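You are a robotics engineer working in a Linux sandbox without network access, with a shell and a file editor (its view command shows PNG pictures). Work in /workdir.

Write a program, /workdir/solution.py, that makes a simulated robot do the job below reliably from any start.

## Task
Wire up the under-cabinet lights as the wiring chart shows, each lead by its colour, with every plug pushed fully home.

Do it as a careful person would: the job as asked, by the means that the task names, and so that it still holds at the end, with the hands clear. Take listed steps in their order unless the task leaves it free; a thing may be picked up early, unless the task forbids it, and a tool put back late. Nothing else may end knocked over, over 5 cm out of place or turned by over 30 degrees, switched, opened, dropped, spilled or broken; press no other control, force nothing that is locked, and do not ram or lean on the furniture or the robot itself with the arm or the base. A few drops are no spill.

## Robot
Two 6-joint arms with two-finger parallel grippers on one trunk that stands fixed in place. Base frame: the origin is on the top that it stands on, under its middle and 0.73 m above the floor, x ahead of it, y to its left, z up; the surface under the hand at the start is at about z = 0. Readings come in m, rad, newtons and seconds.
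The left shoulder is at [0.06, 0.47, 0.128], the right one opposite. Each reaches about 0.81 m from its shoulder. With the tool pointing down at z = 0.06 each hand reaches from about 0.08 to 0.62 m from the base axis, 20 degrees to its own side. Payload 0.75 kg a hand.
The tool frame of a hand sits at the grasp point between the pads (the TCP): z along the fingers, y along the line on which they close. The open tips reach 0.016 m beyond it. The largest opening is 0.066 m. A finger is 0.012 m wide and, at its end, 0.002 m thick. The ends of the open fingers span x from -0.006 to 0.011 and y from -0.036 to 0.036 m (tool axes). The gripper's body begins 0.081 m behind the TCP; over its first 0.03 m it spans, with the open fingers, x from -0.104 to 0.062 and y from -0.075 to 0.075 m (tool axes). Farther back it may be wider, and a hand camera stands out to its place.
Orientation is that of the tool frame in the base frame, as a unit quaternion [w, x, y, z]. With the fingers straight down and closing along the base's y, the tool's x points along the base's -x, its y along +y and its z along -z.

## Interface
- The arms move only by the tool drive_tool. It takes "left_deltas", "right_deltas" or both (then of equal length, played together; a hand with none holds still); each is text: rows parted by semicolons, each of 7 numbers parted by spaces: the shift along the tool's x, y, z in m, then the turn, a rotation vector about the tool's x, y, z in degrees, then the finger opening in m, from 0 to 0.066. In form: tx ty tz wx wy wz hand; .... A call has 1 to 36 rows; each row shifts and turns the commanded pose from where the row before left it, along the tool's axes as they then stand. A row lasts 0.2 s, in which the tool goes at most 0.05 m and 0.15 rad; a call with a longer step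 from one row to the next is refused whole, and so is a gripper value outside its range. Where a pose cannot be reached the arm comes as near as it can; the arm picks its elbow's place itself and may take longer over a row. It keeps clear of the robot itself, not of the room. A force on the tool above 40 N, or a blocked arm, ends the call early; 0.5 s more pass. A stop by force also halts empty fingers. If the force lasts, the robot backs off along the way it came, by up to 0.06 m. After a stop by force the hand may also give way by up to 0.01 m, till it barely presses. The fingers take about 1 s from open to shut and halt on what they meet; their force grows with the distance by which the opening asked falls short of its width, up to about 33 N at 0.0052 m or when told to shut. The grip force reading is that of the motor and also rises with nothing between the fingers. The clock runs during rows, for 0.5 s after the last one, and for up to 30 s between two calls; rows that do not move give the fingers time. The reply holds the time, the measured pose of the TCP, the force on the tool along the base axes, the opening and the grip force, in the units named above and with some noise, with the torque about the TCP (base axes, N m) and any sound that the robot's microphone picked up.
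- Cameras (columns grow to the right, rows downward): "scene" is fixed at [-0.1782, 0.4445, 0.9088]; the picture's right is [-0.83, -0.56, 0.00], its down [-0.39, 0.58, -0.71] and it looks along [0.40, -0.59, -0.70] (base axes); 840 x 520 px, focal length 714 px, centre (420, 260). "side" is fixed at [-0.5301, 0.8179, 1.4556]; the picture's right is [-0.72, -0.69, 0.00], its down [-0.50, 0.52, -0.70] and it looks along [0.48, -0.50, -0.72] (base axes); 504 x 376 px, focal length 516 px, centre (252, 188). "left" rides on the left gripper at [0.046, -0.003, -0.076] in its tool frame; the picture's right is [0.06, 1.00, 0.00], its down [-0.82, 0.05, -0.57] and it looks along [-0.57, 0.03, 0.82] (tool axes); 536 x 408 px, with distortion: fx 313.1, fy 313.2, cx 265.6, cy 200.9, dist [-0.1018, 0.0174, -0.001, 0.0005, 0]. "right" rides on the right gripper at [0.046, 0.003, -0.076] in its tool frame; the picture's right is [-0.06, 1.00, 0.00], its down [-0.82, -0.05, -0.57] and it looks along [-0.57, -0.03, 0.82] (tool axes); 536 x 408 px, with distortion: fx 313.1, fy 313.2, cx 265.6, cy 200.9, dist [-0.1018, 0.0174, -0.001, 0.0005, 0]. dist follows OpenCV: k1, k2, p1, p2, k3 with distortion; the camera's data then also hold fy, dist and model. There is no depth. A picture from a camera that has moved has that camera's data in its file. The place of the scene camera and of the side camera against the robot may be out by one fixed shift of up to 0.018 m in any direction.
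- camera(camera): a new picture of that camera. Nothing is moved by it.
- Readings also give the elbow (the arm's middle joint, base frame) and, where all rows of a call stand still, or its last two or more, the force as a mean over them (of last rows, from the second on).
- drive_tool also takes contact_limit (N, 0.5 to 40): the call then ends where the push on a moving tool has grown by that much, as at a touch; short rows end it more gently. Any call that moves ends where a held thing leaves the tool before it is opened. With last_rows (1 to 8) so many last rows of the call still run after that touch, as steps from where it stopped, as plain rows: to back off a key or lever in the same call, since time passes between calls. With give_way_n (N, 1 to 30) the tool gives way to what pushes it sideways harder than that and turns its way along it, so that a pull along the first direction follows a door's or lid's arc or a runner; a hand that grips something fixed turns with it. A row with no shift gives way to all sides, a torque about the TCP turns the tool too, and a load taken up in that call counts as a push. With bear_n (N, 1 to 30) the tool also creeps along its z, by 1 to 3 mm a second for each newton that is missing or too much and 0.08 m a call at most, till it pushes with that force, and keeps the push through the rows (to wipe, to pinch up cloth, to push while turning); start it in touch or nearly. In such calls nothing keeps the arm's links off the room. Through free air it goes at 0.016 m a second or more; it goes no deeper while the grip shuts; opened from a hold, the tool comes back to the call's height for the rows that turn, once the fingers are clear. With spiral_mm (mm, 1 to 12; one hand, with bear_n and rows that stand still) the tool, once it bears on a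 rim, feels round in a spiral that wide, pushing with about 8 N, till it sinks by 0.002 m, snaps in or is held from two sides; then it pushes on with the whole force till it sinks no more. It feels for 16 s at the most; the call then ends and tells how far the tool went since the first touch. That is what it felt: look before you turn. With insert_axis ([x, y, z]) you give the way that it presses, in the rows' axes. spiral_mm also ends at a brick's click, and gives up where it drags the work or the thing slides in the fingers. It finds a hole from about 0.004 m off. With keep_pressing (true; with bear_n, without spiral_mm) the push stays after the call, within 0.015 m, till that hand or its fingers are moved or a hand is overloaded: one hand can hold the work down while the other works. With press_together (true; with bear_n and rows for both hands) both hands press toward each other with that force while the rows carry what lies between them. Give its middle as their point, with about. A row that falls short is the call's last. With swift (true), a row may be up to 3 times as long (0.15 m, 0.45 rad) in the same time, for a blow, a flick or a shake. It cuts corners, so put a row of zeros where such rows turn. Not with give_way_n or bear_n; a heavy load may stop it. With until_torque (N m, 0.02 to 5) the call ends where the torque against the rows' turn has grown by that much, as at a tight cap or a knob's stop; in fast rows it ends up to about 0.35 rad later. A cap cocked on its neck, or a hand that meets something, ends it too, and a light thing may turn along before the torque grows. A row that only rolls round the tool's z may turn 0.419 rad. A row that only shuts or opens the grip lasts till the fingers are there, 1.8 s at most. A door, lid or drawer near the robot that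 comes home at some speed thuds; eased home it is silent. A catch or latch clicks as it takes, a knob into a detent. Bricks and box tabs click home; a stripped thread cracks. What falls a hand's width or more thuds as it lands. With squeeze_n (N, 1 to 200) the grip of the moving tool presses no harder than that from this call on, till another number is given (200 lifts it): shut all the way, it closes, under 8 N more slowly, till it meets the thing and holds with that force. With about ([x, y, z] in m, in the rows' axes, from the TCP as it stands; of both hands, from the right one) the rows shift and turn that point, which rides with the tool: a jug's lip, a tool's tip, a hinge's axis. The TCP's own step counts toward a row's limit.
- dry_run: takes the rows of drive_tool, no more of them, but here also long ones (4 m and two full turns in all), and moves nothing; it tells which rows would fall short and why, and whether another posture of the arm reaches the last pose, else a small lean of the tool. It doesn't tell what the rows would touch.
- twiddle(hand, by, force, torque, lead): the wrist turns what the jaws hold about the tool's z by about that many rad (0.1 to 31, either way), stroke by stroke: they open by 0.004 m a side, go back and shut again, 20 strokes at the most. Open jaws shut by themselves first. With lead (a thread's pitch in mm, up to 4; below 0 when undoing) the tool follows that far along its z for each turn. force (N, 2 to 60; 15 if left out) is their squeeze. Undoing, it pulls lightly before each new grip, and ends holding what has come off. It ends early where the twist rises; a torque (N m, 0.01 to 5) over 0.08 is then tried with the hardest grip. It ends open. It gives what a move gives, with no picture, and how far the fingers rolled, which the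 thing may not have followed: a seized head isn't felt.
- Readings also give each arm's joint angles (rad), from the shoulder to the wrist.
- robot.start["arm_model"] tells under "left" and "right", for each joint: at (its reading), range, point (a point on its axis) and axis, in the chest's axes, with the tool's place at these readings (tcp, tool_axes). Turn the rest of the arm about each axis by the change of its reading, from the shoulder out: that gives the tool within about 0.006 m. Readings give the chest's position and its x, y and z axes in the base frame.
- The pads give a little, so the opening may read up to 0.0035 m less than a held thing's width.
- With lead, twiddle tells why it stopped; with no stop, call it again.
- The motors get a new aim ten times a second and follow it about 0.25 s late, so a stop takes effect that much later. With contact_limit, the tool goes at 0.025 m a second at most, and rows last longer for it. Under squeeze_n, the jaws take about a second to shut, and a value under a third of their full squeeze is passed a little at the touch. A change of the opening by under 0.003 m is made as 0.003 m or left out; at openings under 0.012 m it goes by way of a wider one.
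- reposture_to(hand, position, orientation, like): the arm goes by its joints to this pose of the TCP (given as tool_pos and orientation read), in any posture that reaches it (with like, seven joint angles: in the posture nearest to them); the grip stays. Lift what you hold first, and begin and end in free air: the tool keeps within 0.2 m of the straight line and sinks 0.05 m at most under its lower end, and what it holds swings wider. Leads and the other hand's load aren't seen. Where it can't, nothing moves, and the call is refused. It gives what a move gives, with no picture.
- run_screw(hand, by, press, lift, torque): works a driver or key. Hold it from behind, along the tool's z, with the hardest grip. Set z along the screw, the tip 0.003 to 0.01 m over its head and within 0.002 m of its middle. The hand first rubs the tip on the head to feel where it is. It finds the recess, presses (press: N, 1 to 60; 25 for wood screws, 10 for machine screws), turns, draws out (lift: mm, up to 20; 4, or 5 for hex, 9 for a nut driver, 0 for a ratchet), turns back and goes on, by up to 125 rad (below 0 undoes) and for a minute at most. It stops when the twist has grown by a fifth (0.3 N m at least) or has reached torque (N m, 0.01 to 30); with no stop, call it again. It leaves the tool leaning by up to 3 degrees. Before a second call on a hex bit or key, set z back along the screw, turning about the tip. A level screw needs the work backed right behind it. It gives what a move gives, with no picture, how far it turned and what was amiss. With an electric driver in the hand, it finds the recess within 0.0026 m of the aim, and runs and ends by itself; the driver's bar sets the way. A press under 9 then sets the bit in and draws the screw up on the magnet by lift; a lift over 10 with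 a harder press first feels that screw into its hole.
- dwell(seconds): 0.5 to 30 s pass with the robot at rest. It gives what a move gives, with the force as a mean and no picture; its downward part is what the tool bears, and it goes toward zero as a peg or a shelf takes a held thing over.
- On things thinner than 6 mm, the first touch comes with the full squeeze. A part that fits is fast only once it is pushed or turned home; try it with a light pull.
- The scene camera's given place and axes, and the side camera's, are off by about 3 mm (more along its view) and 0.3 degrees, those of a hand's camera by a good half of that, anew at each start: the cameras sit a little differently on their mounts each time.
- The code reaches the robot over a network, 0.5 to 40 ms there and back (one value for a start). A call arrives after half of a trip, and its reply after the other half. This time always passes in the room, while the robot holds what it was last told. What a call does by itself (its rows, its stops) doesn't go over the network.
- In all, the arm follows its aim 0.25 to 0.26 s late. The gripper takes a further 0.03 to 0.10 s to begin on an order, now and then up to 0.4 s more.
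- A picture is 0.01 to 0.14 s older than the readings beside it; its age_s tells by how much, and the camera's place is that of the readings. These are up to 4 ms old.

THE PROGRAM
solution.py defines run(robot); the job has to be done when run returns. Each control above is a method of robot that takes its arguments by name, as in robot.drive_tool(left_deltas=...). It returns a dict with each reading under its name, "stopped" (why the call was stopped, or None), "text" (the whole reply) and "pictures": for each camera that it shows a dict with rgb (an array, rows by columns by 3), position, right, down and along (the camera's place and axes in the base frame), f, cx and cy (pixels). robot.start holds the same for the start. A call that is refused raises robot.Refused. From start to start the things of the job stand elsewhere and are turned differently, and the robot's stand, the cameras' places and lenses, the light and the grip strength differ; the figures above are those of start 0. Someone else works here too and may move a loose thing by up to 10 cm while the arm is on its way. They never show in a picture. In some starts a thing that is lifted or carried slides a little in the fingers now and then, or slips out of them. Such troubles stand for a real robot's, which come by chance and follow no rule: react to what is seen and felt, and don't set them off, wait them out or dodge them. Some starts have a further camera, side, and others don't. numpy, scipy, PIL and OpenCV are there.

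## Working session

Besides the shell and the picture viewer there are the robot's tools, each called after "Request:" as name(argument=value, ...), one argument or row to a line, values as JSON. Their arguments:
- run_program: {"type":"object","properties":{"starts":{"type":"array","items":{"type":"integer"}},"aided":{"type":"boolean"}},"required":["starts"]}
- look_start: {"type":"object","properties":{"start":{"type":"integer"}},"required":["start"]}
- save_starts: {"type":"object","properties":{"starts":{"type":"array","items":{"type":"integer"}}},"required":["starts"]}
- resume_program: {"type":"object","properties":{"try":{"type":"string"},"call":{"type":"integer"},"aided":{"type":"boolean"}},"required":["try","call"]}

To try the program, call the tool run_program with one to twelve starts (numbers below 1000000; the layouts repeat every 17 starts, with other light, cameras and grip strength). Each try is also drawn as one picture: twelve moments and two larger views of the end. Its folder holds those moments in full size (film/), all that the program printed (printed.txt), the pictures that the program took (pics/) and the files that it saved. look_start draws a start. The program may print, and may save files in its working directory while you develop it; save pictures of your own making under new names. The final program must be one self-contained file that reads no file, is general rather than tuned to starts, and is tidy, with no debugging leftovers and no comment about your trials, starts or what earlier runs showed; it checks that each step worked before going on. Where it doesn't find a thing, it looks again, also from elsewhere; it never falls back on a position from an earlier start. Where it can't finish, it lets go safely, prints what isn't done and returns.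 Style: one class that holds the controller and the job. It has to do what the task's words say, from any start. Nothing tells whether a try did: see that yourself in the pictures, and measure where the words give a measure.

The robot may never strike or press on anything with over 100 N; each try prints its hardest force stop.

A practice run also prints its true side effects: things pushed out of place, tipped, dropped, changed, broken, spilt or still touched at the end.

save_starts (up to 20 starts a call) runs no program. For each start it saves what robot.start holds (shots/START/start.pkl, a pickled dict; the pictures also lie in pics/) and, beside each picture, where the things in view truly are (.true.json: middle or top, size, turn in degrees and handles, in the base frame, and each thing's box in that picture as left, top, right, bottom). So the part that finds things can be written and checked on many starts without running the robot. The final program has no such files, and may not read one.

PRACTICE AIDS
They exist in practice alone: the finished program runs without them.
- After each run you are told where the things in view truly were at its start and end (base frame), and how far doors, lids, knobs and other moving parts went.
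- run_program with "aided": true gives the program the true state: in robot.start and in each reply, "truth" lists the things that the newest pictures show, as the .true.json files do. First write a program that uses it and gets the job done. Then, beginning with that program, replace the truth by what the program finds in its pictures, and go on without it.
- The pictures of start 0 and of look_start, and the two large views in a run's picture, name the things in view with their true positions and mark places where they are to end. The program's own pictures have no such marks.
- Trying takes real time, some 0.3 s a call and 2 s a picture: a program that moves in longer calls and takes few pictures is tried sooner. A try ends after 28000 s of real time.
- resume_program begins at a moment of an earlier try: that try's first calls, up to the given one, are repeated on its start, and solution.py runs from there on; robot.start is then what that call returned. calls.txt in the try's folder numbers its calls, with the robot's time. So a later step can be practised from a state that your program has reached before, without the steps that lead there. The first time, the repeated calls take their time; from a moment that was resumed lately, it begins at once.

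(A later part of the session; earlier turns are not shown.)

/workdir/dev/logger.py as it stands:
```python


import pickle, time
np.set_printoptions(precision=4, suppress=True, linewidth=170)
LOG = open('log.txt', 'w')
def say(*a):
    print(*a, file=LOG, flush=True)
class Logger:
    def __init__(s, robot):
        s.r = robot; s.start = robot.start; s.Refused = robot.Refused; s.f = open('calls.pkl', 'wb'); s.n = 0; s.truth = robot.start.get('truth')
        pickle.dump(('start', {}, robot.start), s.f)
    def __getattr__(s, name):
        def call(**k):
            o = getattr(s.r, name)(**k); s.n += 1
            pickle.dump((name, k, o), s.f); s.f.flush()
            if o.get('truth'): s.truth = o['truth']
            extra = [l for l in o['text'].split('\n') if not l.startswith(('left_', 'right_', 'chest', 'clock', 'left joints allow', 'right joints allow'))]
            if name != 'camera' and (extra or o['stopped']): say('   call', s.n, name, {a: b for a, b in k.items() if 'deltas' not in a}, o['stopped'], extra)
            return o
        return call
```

```bash
cd /workdir && ls && cat build.py && wc -l src/* dev/* && cat src/a_geom.py
```

```text
ba.pkl
ba2.pkl
build.py
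cal1.py
cal2.py
cal3.py
dev
explib.py
g0.py
k1.py
k2.py
k3.py
kin.py
lib.py
m2.py
mont.py
params.pkl
params2.pkl
pics
poses.pkl
pv.py
rail.py
runs
shots
solution.py
src
start0
t1.py
t2.py
t3.py
t4.py
t5.py
t6.py
t7.py
t8.py
t9.py
v
views005.pkl
vis.py
vw.py
z.py
import sys,glob
s=''.join(open(f).read() for f in sorted(glob.glob('src/[a-y]_*.py')))
if len(sys.argv)>1: s+=open('dev/logger.py').read()+open(sys.argv[1]).read()
else: s+=open('src/z_run.py').read()
open('solution.py','w').write(s); compile(s,'solution.py','exec')
  181 src/a_geom.py
  318 src/b_vision.py
   85 src/b_wtable.py
  189 src/c_control.py
   60 dev/e1.py
   13 dev/e2.py
   20 dev/logger.py
  866 total
"""Wire up the under-cabinet lights: five leads, ten plugs, each pushed fully home.

All places are kept in the rail's frame: x runs into the sockets from the devices' front
faces, y along the rail to the robot's left, z up from the table.  A plug's frame has its
origin in the middle of the plug's body and x toward the pin.
"""
from itertools import product
from types import SimpleNamespace as Record

import cv2
import numpy as np
from scipy import ndimage
from scipy.spatial.transform import Rotation

# The wiring chart: lead colour -> its two sockets, the left one first.
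CHART = {
    "black": ("supply out", "dimmer in"),
    "white": ("dimmer out", "splitter in"),
    "red": ("splitter A", "range light"),
    "blue": ("splitter B", "sink light"),
    "yellow": ("splitter C", "pantry light"),
}

# The rail and its devices: (low corner, high corner, edge radius, colour).
WOOD, TABLE = (140, 110, 62), (125, 128, 132)
DARK, GREY, WHITE = (22, 22, 24), (95, 100, 110), (200, 200, 200)
RAIL_PARTS = [
    ((-0.0008, -0.3284, 0.0014), (0.0793, 0.3658, 0.0118), 0.0003, WOOD),
    ((0.0, 0.2347, 0.0118), (0.0605, 0.3496, 0.0481), 0.0046, DARK),
    ((0.0, 0.1419, 0.0118), (0.0556, 0.2221, 0.0472), 0.0046, GREY),
    ((0.0, -0.0424, 0.0118), (0.0509, 0.1226, 0.0461), 0.0046, DARK),
    ((0.0, -0.1273, 0.012), (0.0691, -0.0587, 0.0467), 0.0046, WHITE),
    ((0.0, -0.2193, 0.012), (0.0691, -0.1507, 0.0467), 0.0046, WHITE),
    ((0.0, -0.3113, 0.012), (0.0691, -0.2427, 0.0467), 0.0046, WHITE),
]
RAIL = Record(**{key: np.array(values, float)
                 for key, values in zip(("lo", "hi", "radius", "colour"), zip(*RAIL_PARTS))})
SOCKET_HEIGHT, HOLE_RADIUS, RING_RADIUS = 0.026, 0.00325, 0.004
SOCKETS = {name: np.array([0.0, y, SOCKET_HEIGHT]) for name, y in {
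    "supply out": 0.277, "dimmer in": 0.202, "dimmer out": 0.162,
    "splitter in": 0.100, "splitter A": 0.060, "splitter B": 0.020, "splitter C": -0.020,
    "sink light": -0.093, "range light": -0.185, "pantry light": -0.277}.items()}

# A plug: a square body, the pin ahead of it and a conical strain relief behind it.
HALF_LENGTH, HALF_WIDTH, PIN_LENGTH = 0.013, 0.006, 0.010
BODY = Record(lo=-np.array([[HALF_LENGTH, HALF_WIDTH, HALF_WIDTH]]),
              hi=np.array([[HALF_LENGTH, HALF_WIDTH, HALF_WIDTH]]), radius=np.array([0.0015]))
RELIEF = ((-0.013, 0.0042), (-0.023, 0.0028))
TIP = np.array([HALF_LENGTH + PIN_LENGTH, 0.0, 0.0])
PLUG_PARTS = [np.array([signs * (BODY.hi[0] - 0.0008 * (1 - axis))
                        for signs in product((1, -1), repeat=3) for axis in np.eye(3)])]
PLUG_PARTS += [np.array([(x, r * np.cos(a), r * np.sin(a)) for x, r in ends for a in np.arange(12) * np.pi / 6])
               for ends in (RELIEF, ((-0.023, 0.0018), (-0.038, 0.0018)), ((0.013, 0.0028), (0.023, 0.0028)))]
# The mix of R, G and B in which a lead stands out.
HUES = {"red": (1, -0.5, -0.5), "blue": (-1, 0, 1), "yellow": (0.5, 0.5, -1),
        "white": (0.1, 0.3, 0.6), "black": (-0.34, -0.33, -0.33)}

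# The outline of a finger as the hand's camera sees it (tool axes, y from the pad outward).
FINGER = np.array([[0.0157, 0.0264, -0.027], [0.0085, 0.0027, 0.016], [0.0085, 0, 0.016], [-0.0012, 0, 0.016],
                   [-0.025, 0.006, -0.055], [-0.033, 0.008, -0.075], [-0.033, 0.09, -0.075],
                   [0.0157, 0.09, -0.027]])
PAD_MIDDLE, FINGER_HEEL, FINGER_END = 0.0037, 0.0085, 0.016
OPEN = 0.066
JOINTS = [0, 1, 3, 4, 5, 6]


# ---------------------------------------------------------------- poses and kinematics

def pose(rotation=np.eye(3), place=(0, 0, 0)):
    matrix = np.eye(4)
    matrix[:3, :3], matrix[:3, 3] = rotation, place
    return matrix


def turn(axes, angles):
    return Rotation.from_euler(axes, angles, degrees=True).as_matrix()


def nearest_rotation(columns):
    left, _, right = np.linalg.svd(np.column_stack(columns))
    return left @ right


def inv(matrix):
    return pose(matrix[:3, :3].T, -matrix[:3, :3].T @ matrix[:3, 3])


def twist(vector):
    return pose(cv2.Rodrigues(np.array(vector[3:6], float))[0], vector[:3])


def untwist(matrix):
    return np.r_[matrix[:3, 3], Rotation.from_matrix(matrix[:3, :3]).as_rotvec()]


def apply(matrix, points):
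    return np.asarray(points) @ matrix[:3, :3].T + matrix[:3, 3]


def shifted(matrix, by):
    return pose(place=by) @ matrix


def unit(vectors):
    return vectors / (np.linalg.norm(vectors, axis=-1, keepdims=True) + 1e-12)


def heading(matrix):
    """Where a frame's x axis points on the table, in degrees."""
    return np.degrees(np.arctan2(matrix[1, 0], matrix[0, 0]))


def tool_pose(place, yaw=0.0, tilt=0.0):
    """Fingers down, leaning forward by tilt, the whole turned by yaw."""
    return pose(turn("ZY", [yaw, -tilt]) @ np.diag([-1.0, 1.0, -1.0]), place)


def make_chain(model, chest):
    points = np.array(model["point"])[JOINTS] + chest
    chain = Record(at=np.array(model["at"])[JOINTS], range=np.array(model["range"])[JOINTS],
                   axes=unit(np.array(model["axis"])[JOINTS]), points=points,
                   tool=pose(nearest_rotation(model["tool_axes"]), np.array(model["tcp"]) + chest),
                   shoulder=points[1], wrist=points[4])
    chain.upper = np.linalg.norm(points[2] - points[1])
    chain.fore = np.linalg.norm(points[4] - points[2])
    chain.wrist_in_tool = apply(inv(chain.tool), chain.wrist)
    straight = forward(chain, chain.at * [1, 1, 1, 0, 0, 0])
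    chain.roll_signs = np.sign([chain.axes[3] @ straight[:3, 2], chain.axes[5] @ chain.tool[:3, 2]])
    return chain


def forward(chain, joints):
    total = np.eye(4)
    for axis, point, angle in zip(chain.axes, chain.points, joints - chain.at):
        rotation = cv2.Rodrigues(axis * angle)[0]
        total = total @ pose(rotation, point - rotation @ point)
    return total @ chain.tool


def arm_angles(chain, wrist):
    """Azimuth, upper arm's fall and elbow's bend that put the wrist at that place."""
    offset = wrist - chain.shoulder
    span = np.linalg.norm(offset)
    bend = (span ** 2 - chain.upper ** 2 - chain.fore ** 2) / (2 * chain.upper * chain.fore)
    rise = (span ** 2 + chain.upper ** 2 - chain.fore ** 2) / (2 * chain.upper * span)
    return np.array([np.arctan2(offset[1], offset[0]) * np.sign(chain.axes[0, 2]),
                     -np.arcsin(offset[2] / span) - np.arccos(np.clip(rise, -1, 1)),
                     np.arccos(np.clip(bend, -1, 1))])


def backward(chain, tool):
    """The joint angles for a tool pose, with the elbow up and the wrist bent down."""
    joints = ideal_backward(chain, tool)
    return 2 * joints - ideal_backward(chain, forward(chain, joints))


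def ideal_backward(chain, tool):
    joints = np.zeros(6)
    joints[:3] = (chain.at[:3] + arm_angles(chain, apply(tool, chain.wrist_in_tool))
                  - arm_angles(chain, chain.wrist))
    rest = forward(chain, joints)[:3, :3].T @ tool[:3, :3]
    joints[3] = chain.roll_signs[0] * np.arctan2(rest[1, 2], rest[0, 2])
    joints[4] = np.arccos(np.clip(rest[2, 2], -1, 1))
    joints[5] = chain.roll_signs[1] * np.arctan2(rest[2, 1], -rest[2, 0])
    return joints


def jacobian(function, at, step=1e-5):
    value = function(at)
    return np.column_stack([(function(at + step * e) - value) / step for e in np.eye(len(at))])


def grasp(tilt, along=0.0, clearance=0.0):
    """The hand's pose in a lying plug's frame, with the finger ends just over the table."""
    sin, cos = np.sin(np.radians(tilt)), np.cos(np.radians(tilt))
    height = clearance - HALF_WIDTH + FINGER_END * cos + FINGER_HEEL * sin
    return tool_pose((along + PAD_MIDDLE / cos - height * sin / cos, 0, height), 0, tilt)


def lying(x, y, yaw):
    return pose(turn("z", yaw), (x, y, HALF_WIDTH))
```

```bash
cd /workdir && cat src/b_vision.py
```

```text
# ---------------------------------------------------------------- pictures

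def make_view(picture):
    rgb = picture["rgb"].astype(np.float32)
    return Record(rgb=rgb, hidden=np.zeros(rgb.shape[:2], np.float32),
                  focal=np.array([picture["f"], picture.get("fy", picture["f"])]),
                  centre=np.array([picture["cx"], picture["cy"]]),
                  dist=np.array(picture.get("dist", np.zeros(5)), float),
                  given=pose(nearest_rotation([picture[k] for k in ("right", "down", "along")]),
                             picture["position"]))


def project(view, points):
    """Pixels of points given in the camera's frame."""
    flat = np.clip(points[..., :2] / np.maximum(points[..., 2:], 1e-3), -1.6, 1.6)
    x, y = flat[..., 0], flat[..., 1]
    k1, k2, p1, p2, k3 = view.dist
    r = x * x + y * y
    gain = 1 + r * (k1 + r * (k2 + r * k3))
    bent = np.stack([x * gain + 2 * p1 * x * y + p2 * (r + 2 * x * x),
                     y * gain + p1 * (r + 2 * y * y) + 2 * p2 * x * y], -1)
    return bent * view.focal + view.centre


def sample(image, pixels):
    flat = pixels.reshape(-1, 2).astype(np.float32)
    padded = np.concatenate([flat, np.zeros((1024 - len(flat) % 1024, 2), np.float32)])
    values = cv2.remap(image, padded.reshape(-1, 1024, 2), None, cv2.INTER_LINEAR,
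                       borderMode=cv2.BORDER_REPLICATE)
    return values.reshape((-1,) + image.shape[2:])[:len(flat)].reshape(pixels.shape[:-1] + image.shape[2:])


def visible(view, pixels):
    size = np.array(view.hidden.shape[::-1])
    return ((pixels > 1) & (pixels < size - 2)).all(-1) & (sample(view.hidden, pixels) < 0.5)


def disc(radius):
    return cv2.getStructuringElement(cv2.MORPH_ELLIPSE, (2 * radius + 1, 2 * radius + 1))


def finger_mask(view, mount, opening, margin):
    mask = np.zeros(view.hidden.shape, np.uint8)
    for side in (1, -1):
        corners = (FINGER + [0, opening / 2, 0]) * [1, side, 1]
        outline = np.linspace(corners, np.roll(corners, -1, 0), 8, axis=1).reshape(-1, 3)
        cv2.fillPoly(mask, [project(view, apply(inv(mount), outline)).round().astype(np.int32)], 1)
    return cv2.dilate(mask, disc(margin)).astype(np.float32)


def first_hit(solid, eye, points):
    """Which of the solid's boxes the rays through the points meet first; -1 for none."""
    rays = points - eye
    rays = np.where(np.abs(rays) < 1e-9, 1e-9, rays)[:, None]
    near, far = (solid.lo - eye) / rays, (solid.hi - eye) / rays
    enter, leave = np.minimum(near, far).max(2), np.maximum(near, far).min(2)
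    depth = np.where((enter < leave) & (enter > 0), enter, np.inf)
    return np.where(np.isfinite(depth.min(1)), depth.argmin(1), -1)


def contour(solid, eye, step):
    """Points on the outlines of rounded boxes, with their tangents, normals and box numbers."""
    found = []
    for part, (lo, hi, radius) in enumerate(zip(solid.lo, solid.hi, solid.radius)):
        middle, half = (lo + hi) / 2, (hi - lo) / 2
        for axis in range(3):
            tangent = np.eye(3)[axis]
            count = int(2 * (half[axis] - 0.7 * radius - 0.0003) / step) + 1
            along = (np.arange(count) - (count - 1) / 2) * step
            for signs in ((1, 1), (1, -1), (-1, 1), (-1, -1)):
                outward = np.roll((0,) + signs, axis)
                if (outward * (eye - middle) > half).sum() != 1:
                    continue
                points = middle + outward * (half - radius) + along[:, None] * tangent
                normals = unit(np.cross(tangent, points - eye))
                normals *= np.sign(normals @ outward)[:, None]
                found.append(np.column_stack([points + radius * normals, np.tile(tangent, (count, 1)),
                                              normals, np.full(count, part)]))
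    found = np.concatenate(found)
    return found[:, :3], found[:, 3:6], found[:, 6:9], found[:, 9].astype(int)


def parabola_peak(before, at, after):
    return np.clip(0.5 * (before - after) / np.minimum(before - 2 * at + after, -1e-9), -1, 1)


def match_edges(view, seen, points, tangents, normals, hues, reach, weight):
    """Look along each normal for the fall of its hue.

    Gives rows of (point, pixel found, direction in the picture, weight); the weight is zero
    where an edge that should be in view was not found."""
    local = apply(seen, points)
    pixels = project(view, local)
    along = project(view, apply(seen, points + 1e-3 * tangents)) - pixels
    usable = (np.linalg.norm(along, axis=1) > 0.25) & (local[:, 2] > 0.04)
    along = unit(along)
    across = along[:, ::-1] * [-1, 1]
    outward = project(view, apply(seen, points + 1e-3 * normals)) - pixels
    across *= np.sign((across * outward).sum(1))[:, None]
    steps = np.arange(-reach - 3, reach + 3.1, 0.5)
    lines = pixels[:, None] + across[:, None] * steps[:, None]
    usable &= visible(view, lines[:, 2:-2:2]).all(1)
    colours = sum(sample(view.rgb, lines + side * along[:, None]) for side in (-1.5, 0, 1.5)) / 3
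    profile = (colours * hues[:, None]).sum(2)
    fall = -2 * ndimage.gaussian_filter1d(profile, 1.5, axis=1, order=1)[:, 5:-5]
    steps = steps[5:-5]
    row = np.arange(len(points))
    best = (fall * (1 - 0.4 * (steps / reach) ** 2))[:, 1:-1].argmax(1) + 1
    before, at, after = (fall[row, best + k] for k in (-1, 0, 1))
    good = (at > 2.5) & (at >= 0.97 * np.maximum(before, after))
    offsets = steps[best] + 0.5 * parabola_peak(before, at, after)
    weights = weight * good * np.clip(at / 15, 0, 1)
    return np.column_stack([points, pixels + offsets[:, None] * across, across, weights])[usable]


def correlate(patch, weight, model):
    """The normalised correlation with the model over the unhidden part, at each offset."""
    def total(image, kernel):
        return cv2.matchTemplate(image, kernel, cv2.TM_CCORR)

    patch, model, ones = weight * (patch - patch.mean()), model - model.mean(), np.ones_like(model)
    count = total(weight, ones) + 1e-3
    a, b = total(patch, ones), total(weight, model)
    spreads = (total(patch * patch, ones) - a * a / count) * (total(weight, model * model) - b * b / count)
    score = (total(patch, model) - a * b / count) / np.sqrt(np.maximum(spreads, 1.0))
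    return score, count / model.size


def match_socket(view, seen, centre, reach):
    """The pixel of an empty socket's middle, or None."""
    pixel = project(view, apply(seen, centre))
    per_mm = project(view, apply(seen, centre + 1e-3 * np.eye(3)[1:])) - pixel
    coarsest = np.linalg.svd(per_mm)[1][1]
    if coarsest < 0.55 or np.abs(pixel - view.centre).max() > view.centre[0]:
        return None
    cell, half = 0.00025, 22
    slack = int(reach / coarsest * 1e-3 / cell) + 3
    y, z = np.meshgrid(*[np.arange(-half - slack, half + slack + 1) * cell] * 2)
    pixels = project(view, apply(seen, centre + np.stack([0 * y, y, z], -1)))
    radius = np.hypot(y, z)[slack:-slack, slack:-slack]
    face = RAIL.colour[first_hit(RAIL, centre - [0.1, 0, 0], centre[None])[0]].mean()
    model = np.where(radius < HOLE_RADIUS, 8, np.where(radius < RING_RADIUS, 140, face))
    blur = 0.8e-3 / cell / np.linalg.norm(per_mm, axis=1)[::-1]
    model = ndimage.gaussian_filter(model.astype(np.float32), blur, mode="nearest")
    score, shown = correlate(sample(view.rgb, pixels).mean(2), visible(view, pixels).astype(np.float32), model)
    score[shown < 0.35] = 0
    row, column = np.add(np.unravel_index(score[1:-1, 1:-1].argmax(), (2 * slack - 1,) * 2), 1)
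    if score[row, column] < 0.8 or score[row - 1:row + 2, column - 1:column + 2].min() <= 0:
        return None
    offset = np.array([0, column - slack + parabola_peak(*score[row, column - 1:column + 2]),
                       row - slack + parabola_peak(*score[row - 1:row + 2, column])]) * cell
    return project(view, apply(seen, centre + offset))


def match_rail(view, seen, reach, empty):
    """Matches for the outlines of the rail and its devices, and for the empty sockets."""
    eye = inv(seen)[:3, 3]
    points, tangents, normals, parts = contour(RAIL, eye, 0.005)
    behind = first_hit(RAIL, eye, points + 0.002 * normals)
    contrast = RAIL.colour[parts] - np.vstack([RAIL.colour, TABLE])[behind]
    keep = ((first_hit(RAIL, eye, points - 0.001 * normals) == parts)
            & (first_hit(RAIL, eye, points + 0.004 * normals) == behind)
            & (np.linalg.norm(contrast, axis=1) > 50)
            & ~((behind < 0) & (RAIL.colour[parts, 2] > 90)))
    rows = [match_edges(view, seen, points[keep], tangents[keep], normals[keep],
                        unit(contrast[keep]), min(reach, 8), 0.8 if reach < 8 else 0.05)]
    for name in empty:
        pixel = match_socket(view, seen, SOCKETS[name], reach + 1)
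        if pixel is not None:
            rows.append([np.r_[SOCKETS[name], pixel, direction, 15.0] for direction in np.eye(2)])
    return np.concatenate(rows)


def match_plug(view, seen, reach, colour):
    """Matches for the outline of a plug's body and strain relief."""
    eye = inv(seen)[:3, 3]
    points, tangents, normals, _ = contour(BODY, eye, 0.0012)
    relief = plug_outlines(view, seen)[1]
    pixels = project(view, apply(seen, points))
    keep = np.array([cv2.pointPolygonTest(relief, tuple(p), True) < -2 for p in pixels])
    parts = [(points[keep], tangents[keep], normals[keep])]
    (x0, r0), (x1, r1) = RELIEF
    share = np.linspace(0.1, 0.9, 7)[:, None]
    for side in (1, -1):
        normal = side * unit(np.cross([1, 0, 0], eye))
        points = (x0 + share * (x1 - x0)) * np.array([1, 0, 0]) + (r0 + share * (r1 - r0)) * normal
        points = points[first_hit(BODY, eye, points + 0.001 * normal) < 0]
        tangent = unit(np.array([x1 - x0, 0, 0]) + (r1 - r0) * normal)
        parts.append((points, np.tile(tangent, (len(points), 1)), np.tile(normal, (len(points), 1))))
    points, tangents, normals = (np.concatenate(column) for column in zip(*parts))
    hues = np.tile(HUES[colour], (len(points), 1))
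    return match_edges(view, seen, points, tangents, normals, hues, reach, 2.0)


def match_fingers(view, seen, reach, opening):
    """Matches for the edges of both fingers near their ends."""
    parts = []
    for first, last, normal, share in ((1, 0, (1, 0, 0), np.linspace(0.03, 0.6, 16)),
                                       (2, 3, (0, -1, 0), np.linspace(0.15, 0.85, 6)),
                                       (3, 4, (0, -1, 0), np.linspace(0.03, 0.55, 14))):
        edge = FINGER[last] - FINGER[first]
        points = FINGER[first] + [0, opening / 2, 0] + share[:, None] * edge
        parts += [np.stack(np.broadcast_arrays(points, unit(edge), normal)) * [1, side, 1] for side in (1, -1)]
    points, tangents, normals = np.concatenate(parts, axis=1)
    return match_edges(view, seen, points, tangents, normals, np.tile(HUES["black"], (len(points), 1)), reach, 1.0)


def plug_outlines(view, seen):
    """The convex outlines in the picture of a plug's body, strain relief, cable end and pin."""
    return [cv2.convexHull(project(view, apply(seen, part)).astype(np.float32)) for part in PLUG_PARTS]


def hide_plug(view, seen, margin):
    mask = np.zeros(view.hidden.shape, np.uint8)
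    for outline in plug_outlines(view, seen):
        cv2.fillConvexPoly(mask, outline.round().astype(np.int32), 1)
    view.hidden = np.maximum(view.hidden, cv2.dilate(mask, disc(margin)))


def fit(view, model, mean, covariance, matcher, reaches, start=None):
    """Fit a state to a picture, against its prior.

    model(state) is the thing's pose in the camera's frame, and matcher(pose, reach) gives
    the matches near that pose."""
    precision = np.linalg.inv(covariance)
    state = np.array(mean if start is None else start, float)
    for reach in reaches:
        seen = model(state)
        rows = matcher(seen, reach)
        points, pixels, directions, weights = rows[:, :3], rows[:, 3:5], rows[:, 5:7], rows[:, 7]

        def misses(at):
            return ((project(view, apply(at, points)) - pixels) * directions).sum(1)

        slope = (jacobian(lambda v: misses(seen @ twist(v)), np.zeros(6))
                 @ jacobian(lambda s: untwist(inv(seen) @ model(s)), state))
        for scale in (reach / 2, reach / 4, reach / 6, reach / 8):
            miss = misses(model(state))
            weighted = slope.T * weights / (1 + (miss / max(scale, 0.6)) ** 2)
            information = weighted @ slope + precision
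            state = state - np.linalg.solve(information, weighted @ miss + precision @ (state - mean))
    agree = (np.abs(misses(model(state))) < 1.0) & (weights > 0)
    return Record(state=state, covariance=np.linalg.inv(information), rows=rows, agree=agree,
                  share=agree.sum() / max(len(rows), 1), support=weights[agree].sum(),
                  surprise=np.sqrt((state - mean) @ precision @ (state - mean)))


def state_for(model, seen, mean, covariance):
    """The likeliest state that gives a pose."""
    state = mean
    for _ in range(3):
        slope = jacobian(lambda s: untwist(inv(seen) @ model(s)), state)
        miss = untwist(inv(seen) @ model(state)) + slope @ (mean - state)
        state = mean - covariance @ slope.T @ np.linalg.solve(slope @ covariance @ slope.T + 1e-8 * np.eye(6), miss)
    return state


def rail_likeness(view, candidates, blur):
    """How well the picture's colours agree with the rail at each of the candidate poses."""
    seen = candidates[len(candidates) // 2]
    ys = np.arange(-0.36, 0.40, 0.008)
    section = ([(x, 0.0) for x in (-0.02, -0.01, 0.02, 0.05)] + [(0.0, z) for z in (0.005, 0.015, 0.035)]
               + [(x, 0.044) for x in (0.008, 0.02, 0.035)])
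    points = np.array([(x, y, z) for x, z in section for y in ys])
    parts = first_hit(RAIL, inv(seen)[:3, 3], points)
    local = apply(seen, points)
    keep = ((parts >= 0) | (points[:, 0] < 0)) & (np.abs(local[:, :2]).max(1) < 1.1 * local[:, 2])
    keep = np.random.default_rng(0).permutation(np.flatnonzero(keep))[:400]
    mix = np.array([[0.33, 2.5], [0.33, 0.0], [0.33, -2.5]], np.float32)
    expected = np.vstack([RAIL.colour, TABLE])[parts[keep]] @ mix
    image = cv2.GaussianBlur(view.rgb, (0, 0), blur) @ mix
    scores = []
    for batch in np.array_split(candidates, len(candidates) // 2000 + 1):
        pixels = project(view, points[keep] @ batch[:, :3, :3].transpose(0, 2, 1) + batch[:, None, :3, 3])
        weight = visible(view, pixels)[..., None]
        count = weight.sum(1, keepdims=True) + 1e-6
        a, b = ((v - (v * weight).sum(1, keepdims=True) / count) * weight
                for v in (sample(image, pixels), expected))
        score = (a * b).sum((1, 2)) / np.sqrt((a * a).sum((1, 2)) * (b * b).sum((1, 2)) + 1e-6)
        scores.append(score * np.minimum(count[:, 0, 0] / (0.5 * len(keep) + 1), 1))
    return np.concatenate(scores)


def search_rail(view, candidates_at, middle, span, counts, blur):
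    """A coarse-to-fine grid search for the rail over three numbers."""
    span = np.array(span, float)
    for _ in range(3):
        axes = [m + np.linspace(-s, s, n) for m, s, n in zip(middle, span, counts)]
        grid = np.stack(np.meshgrid(*axes), -1).reshape(-1, 3)
        scores = rail_likeness(view, candidates_at(grid), blur)
        middle = grid[scores.argmax()]
        span, counts, blur = 3 * span / (np.array(counts) - 1), (7, 7, 7), max(blur / 2, 1)
    return candidates_at(middle[None])[0], scores.max()


def poses(rotations, places):
    matrices = np.tile(np.eye(4), (len(rotations), 1, 1))
    matrices[:, :3, :3], matrices[:, :3, 3] = rotations, places
    return matrices


def find_rail_on_table(view):
    """The rail's pose in the base frame, roughly, from a fixed camera."""
    def candidates_at(grid):
        return inv(view.given) @ poses(turn("z", grid[:, 2:]), grid * [1, 1, 0])

    seen, score = search_rail(view, candidates_at, (0.45, 0.0, 0.0), (0.24, 0.42, 20), (33, 43, 11), 4)
    return view.given @ seen, score


def aim_at_rail(view, seen, span):
    """The rail's pose in a hand's camera, allowing for an error in the camera's aim."""
    def candidates_at(grid):
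        return poses(Rotation.from_rotvec(grid, degrees=True).as_matrix(), 0) @ seen

    return search_rail(view, candidates_at, (0, 0, 0), (span,) * 3, (15, 15, 9), 3)
```

```bash
cd /workdir && cat src/b_wtable.py src/c_control.py
```

```text
# ---------------------------------------------------------------- the table seen from above

CELL = 0.001
CORNER = np.array([-0.36, -0.42])
GRID = np.stack(np.meshgrid(CORNER[0] + CELL * np.arange(360), CORNER[1] + CELL * np.arange(860),
                            [HALF_WIDTH], indexing="ij"), -1)[:, :, 0]
RAIL_SHADOW = np.interp(GRID[..., 0], (-0.016, -0.004), (0, 0.25))


def cells(points):
    """Table points as (column, row) of the map."""
    return ((np.asarray(points)[..., :2] - CORNER) / CELL)[..., ::-1]


def table_map(view):
    """For each cell of the table: is it in view, which lead lies there, is it bare."""
    local = apply(inv(view.pose), GRID)
    pixels = project(view, local)
    eye = view.pose[:3, 3]
    shown = (visible(view, pixels) & (np.abs(local[..., :2]).max(-1) < 1.1 * local[..., 2])
             & (np.linalg.norm(GRID - eye, axis=-1) < 2.2 * eye[2]))
    rgb = sample(view.rgb, pixels)
    usual = np.median(rgb[shown], axis=0) if shown.any() else np.array(TABLE, np.float32)
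    ratio = rgb / usual
    plain = (shown & (np.ptp(ratio, axis=-1) < 0.12) & (np.abs(np.log(ratio.mean(-1) + 0.01)) < 0.3))[..., None]
    weighted = cv2.blur(np.dstack([ratio * plain, plain]).astype(np.float32), (51, 51))
    ratio /= (weighted[..., :3] + 0.02) / (weighted[..., 3:] + 0.02)
    red, green, blue = np.moveaxis(ratio, -1, 0)
    most, least = ratio.max(-1), ratio.min(-1)
    leads = {"red": ((red - np.maximum(green, blue)) / (most + 0.3) - 0.12) / 0.2,
             "blue": ((blue - np.maximum(red, green - 0.1)) / (most + 0.3) - 0.1) / 0.16,
             "yellow": ((np.minimum(red, green) - blue) / (most + 0.3) - 0.12) / 0.2,
             "white": (least - 1.1) / 0.2,
             "black": np.minimum((0.65 - RAIL_SHADOW - most) / 0.22, (0.22 - most + least) / 0.1)}
    leads = {colour: (np.clip(share, 0, 1) * shown).astype(np.float32) for colour, share in leads.items()}
    bare = shown & (sum(leads.values()) < 0.4) & (most - least < 0.2)
    return Record(shown=shown, leads=leads, bare=bare, eye=eye)


def plug_shadow(plug, eye, origin, size, parts=3):
    """A plug's shape on the map, in a square of cells, as seen from the eye."""
    shape = np.zeros((size, size), np.uint8)
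    for part in PLUG_PARTS[:parts]:
        points = apply(plug, part)
        flat = eye + (points - eye) * (eye[2] - HALF_WIDTH) / (eye[2] - points[:, 2:])
        outline = cv2.convexHull((cells(flat) - origin).astype(np.float32))
        cv2.fillConvexPoly(shape, (8 * outline).round().astype(np.int32), 1, shift=3)
    return shape


def find_plugs(table, colour):
    """Loose plugs of a colour on the map, as records of pose and score."""
    half, slack, found = 48, 7, []
    share, shown, bare = (np.pad(layer, half + slack).astype(np.float32)
                          for layer in (table.leads[colour], table.shown, table.bare))
    blobs = cv2.GaussianBlur(table.leads[colour], (0, 0), 4) - 0.7 * cv2.GaussianBlur(table.leads[colour], (0, 0), 14)
    for _ in range(8):
        row, column = np.unravel_index(blobs.argmax(), blobs.shape)
        if blobs[row, column] < 0.35:
            break
        patch = share[row:row + 2 * (half + slack) + 1, column:column + 2 * (half + slack) + 1]

        def attempt(yaw):
            shape = plug_shadow(lying(*GRID[row, column, :2], yaw), table.eye,
                                (column - half, row - half), 2 * half + 1)
            around = cv2.dilate(shape, disc(6))
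            inside, near = (cv2.matchTemplate(patch, np.float32(part), cv2.TM_CCORR) for part in (shape, around))
            _, score, _, at = cv2.minMaxLoc(inside / (shape.sum() + near - inside))
            return score, yaw, at, shape, around

        best = max(map(attempt, range(-180, 180, 15)), key=lambda entry: entry[0])
        score, yaw, (right, down), shape, around = max(map(attempt, best[1] + np.arange(-9, 10, 3)),
                                                       key=lambda entry: entry[0])
        square = np.s_[row + down:row + down + len(shape), column + right:column + right + len(shape)]
        plug = lying(*(GRID[row, column, :2] + CELL * np.array([down - slack, right - slack])), yaw)
        cv2.circle(blobs, (int(column), int(row)), 9, 0, -1)
        found.append(Record(colour=colour, pose=plug, score=score, shown=shown[square][around > shape].mean(),
                            bare=bare[square][around > shape].mean()))
        if score > 0.45:
            share[square] *= 1 - shape
            for along in (-0.012, 0.012):
                cv2.circle(blobs, cells(apply(plug, [along, 0, 0])).round().astype(int), 9, 0, -1)
    return found


# ---------------------------------------------------------------- the controller and the job

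class Trouble(Exception):
    """A step did not work."""


# An arm's calibration: the base's x, y, z and yaw in the rail's frame, the joints' fixed
# offsets, the camera's error on its mount and the joints' play, which changes as they move.
BASE, OFFSET, MOUNT, PLAY = slice(0, 4), slice(4, 10), slice(10, 16), slice(16, 22)
SPREAD = np.r_[0.02, 0.02, 0.002, np.radians([2.0, 0.7, 0.7, 0.7, 3.5, 3.5, 3.5]),
               0.002, 0.002, 0.002, np.radians([0.25] * 3), np.radians([0.3] * 6)]


class Wiring:
    def __init__(self, robot):
        self.robot = robot
        self.now = robot.start
        self.arms = {name: self.make_arm(name) for name in ("right", "left")}
        self.filled = {}

    # ------------------------------------------------------------ the arms

    def make_arm(self, name):
        start = self.robot.start
        arm = Record(name=name, opening=OPEN, lag=np.zeros((2, 6)), calibrated=False,
                     chain=make_chain(start["arm_model"][name], np.array(start["chest position"])),
                     state=np.zeros(len(SPREAD)), covariance=np.diag(SPREAD ** 2))
        self.take_readings(arm)
        arm.command, arm.joints_at_look = arm.read, arm.joints
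        view = make_view(start["pictures"][name])
        arm.mount = inv(arm.read) @ view.given
        self.measure_fingers(arm, view)
        return arm

    def take_readings(self, arm):
        w, x, y, z = self.now[arm.name + "_orientation"]
        arm.read = pose(Rotation.from_quat([x, y, z, w]).as_matrix(), self.now[arm.name + "_tool_pos"])
        arm.joints = np.array(self.now[arm.name + "_joint angles"])[JOINTS]
        arm.force = np.array(self.now[arm.name + "_force"])
        arm.gap = self.now[arm.name + "_opening"]

    @staticmethod
    def base(state):
        return twist(np.r_[state[:3], 0, 0, state[3]])

    def tool(self, arm, state=None):
        """Where the hand truly is."""
        state = arm.state if state is None else state
        return (self.base(state) @ forward(arm.chain, arm.joints + state[OFFSET] + state[PLAY])
                @ inv(forward(arm.chain, arm.joints)) @ arm.read)

    def mount(self, arm, state=None):
        return arm.mount @ twist((arm.state if state is None else state)[MOUNT])

    def joints_for(self, arm, tool):
        """The joint readings at which the hand is truly at that pose."""
        return (backward(arm.chain, inv(self.base(arm.state)) @ tool)
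                - arm.state[OFFSET] - arm.state[PLAY])

    @staticmethod
    def room(arm, joints):
        """How far the joints are from their stops, a straight elbow and a straight wrist."""
        low, high = arm.chain.range.T
        return min((joints - low).min(), (high - joints).min(), joints[2] - 0.3, joints[4] - 0.2)

    def drive(self, arm, path, opening=None, **options):
        """Command the poses of the path, one a row; gives why it was stopped, if it was."""
        arm.opening = arm.opening if opening is None else opening
        for first in range(0, len(path), 36):
            rows = []
            for target in path[first:first + 36]:
                step = untwist(inv(arm.command) @ target)
                rows.append(" ".join("%.6f" % v for v in (*step[:3], *np.degrees(step[3:]), arm.opening)))
                arm.command = target
            self.now = self.robot.drive_tool(**{arm.name + "_deltas": ";".join(rows)}, **options)
            self.take_readings(arm)
            if self.now["stopped"] or "out of reach" in self.now["text"]:
                arm.command = arm.read
                return self.now["stopped"] or "out of reach"
        return None

    def route(self, arm, start, goal, step=0.04):
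        """Rows from one commanded pose to another: straight if the arm allows, else by its joints."""
        change = untwist(inv(start) @ goal)
        count = int(max(np.linalg.norm(change[:3]) / step, np.linalg.norm(change[3:]) / 0.13)) + 1
        path = [start @ twist(change * k / count) for k in range(count + 1)]
        joints = np.array([backward(arm.chain, target) for target in path])
        if (np.abs(np.diff(joints, axis=0)).max() < 0.3
                and all(self.room(arm, between) > -0.08 for between in joints[1:-1])):
            return path[1:]
        while True:
            path = [start] + [forward(arm.chain, between)
                              for between in np.linspace(joints[0], joints[-1], count + 1)[1:-1]] + [goal]
            steps = np.array([untwist(inv(a) @ b) for a, b in zip(path, path[1:])])
            if (np.linalg.norm(steps.reshape(-1, 2, 3), axis=2) <= [step, 0.13]).all():
                return path[1:]
            count += 1

    def aim(self, arm, tool):
        """The command that brings the hand to a pose, allowing for the joints' friction."""
        goal, present = self.joints_for(arm, tool), backward(arm.chain, arm.read)
        held = backward(arm.chain, arm.command) - present
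        lag = np.where(goal > present, arm.lag[1], arm.lag[0])
        return forward(arm.chain, goal + np.where(np.abs(goal - present) < 0.001, held, lag))

    def move(self, arm, *tools, opening=None, step=0.04, **options):
        """Move the hand through the poses, and learn how far its joints trail their commands."""
        before, path = backward(arm.chain, arm.read), [arm.command]
        for tool in tools[:-1]:
            path += self.route(arm, path[-1], forward(arm.chain, self.joints_for(arm, tool)), step)
        path += self.route(arm, path[-1], self.aim(arm, tools[-1]), step)
        stopped = self.drive(arm, path[1:] + path[-1:], opening, **options)
        if not stopped:
            command, after = backward(arm.chain, arm.command), backward(arm.chain, arm.read)
            for joint, (moved, lag) in enumerate(zip(after - before, np.clip(command - after, -0.04, 0.04))):
                if abs(moved) > 0.0015 and len(tools) == 1:
                    arm.lag[int(moved > 0), joint] = lag
                arm.lag[:, joint] = min(arm.lag[0, joint], lag), max(arm.lag[1, joint], lag)
        return stopped

    def settle(self, arm, tool, tolerance=0.001, tries=5):
        for _ in range(tries):
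            error = untwist(inv(tool) @ self.tool(arm))
            if np.linalg.norm(error[:3]) < tolerance and np.linalg.norm(error[3:]) < 0.02:
                return
            self.move(arm, tool)

    def grip(self, arm, opening):
        self.drive(arm, [arm.command] * 2, opening)

    # ------------------------------------------------------------ looking

    def find_rail(self):
        """Place both arms roughly against the rail, from the fixed cameras."""
        found = [find_rail_on_table(make_view(picture))
                 for name, picture in self.robot.start["pictures"].items() if name not in self.arms]
        rail, _ = max(found, key=lambda result: result[1])
        for arm in self.arms.values():
            arm.state[BASE] = np.r_[inv(rail)[:3, 3], -np.radians(heading(rail))]

    def measure_fingers(self, arm, view):
        """Learn from the fingers' edges how the camera sits on the hand."""
        result = fit(view, lambda state: inv(self.mount(arm, state)), arm.state, arm.covariance,
                     lambda seen, reach: match_fingers(view, seen, reach, arm.gap), (24, 12, 6, 4, 3))
        arm.fingers_known = result.share > 0.75
        if arm.fingers_known:
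            arm.state, arm.covariance = result.state, result.covariance

    def look(self, arm):
        """A picture from the hand; what it shows of the rail corrects the arm's calibration."""
        view = make_view(self.robot.camera(camera=arm.name)["pictures"][arm.name])
        arm.read = view.given @ inv(arm.mount)
        if not arm.fingers_known:
            self.measure_fingers(arm, view)
        view.hidden = finger_mask(view, self.mount(arm), arm.gap, 3 if arm.fingers_known else 20)
        kept = np.ones(len(SPREAD))
        kept[PLAY] = 0.9 * np.exp(-np.abs(arm.joints - arm.joints_at_look).max() / 0.2)
        arm.joints_at_look = arm.joints
        arm.state = kept * arm.state
        arm.covariance = np.outer(kept, kept) * arm.covariance + np.diag((1 - kept ** 2) * SPREAD ** 2)

        def model(state):
            return inv(self.tool(arm, state) @ self.mount(arm, state))

        def matcher(seen, reach):
            return match_rail(view, seen, reach, [name for name in SOCKETS if name not in self.filled])

        start, reaches = None, (8, 4, 2)
        if not arm.calibrated:
            rough, _ = aim_at_rail(view, model(arm.state), 12)
            start, reaches = state_for(model, rough, arm.state, arm.covariance), (14, 10, 8, 6, 4, 2)
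        result = fit(view, model, arm.state, arm.covariance, matcher, reaches, start)
        view.located = result.share > (0.35 if arm.calibrated else 0.6) and result.support > 12 and result.surprise < 7
        if view.located:
            arm.state, arm.covariance, arm.calibrated = result.state, result.covariance, True
        view.pose, view.result = inv(model(arm.state)), result
        return view

    def viewpoint(self, arm, spot, distance):
        """A pose over a spot of the table, leaning toward the shoulder no more than reach demands."""
        spot = np.r_[spot[:2], 0.0]
        axis = unit(np.cross([0, 0, 1], apply(self.base(arm.state), arm.chain.shoulder) - spot))
        for lean in np.radians(np.arange(0, 46, 5)):
            tool = twist(np.r_[spot, lean * axis]) @ tool_pose((0, 0, distance), 0, -10)
            if self.room(arm, self.joints_for(arm, tool)) > 0.1:
                return tool
        return None
```

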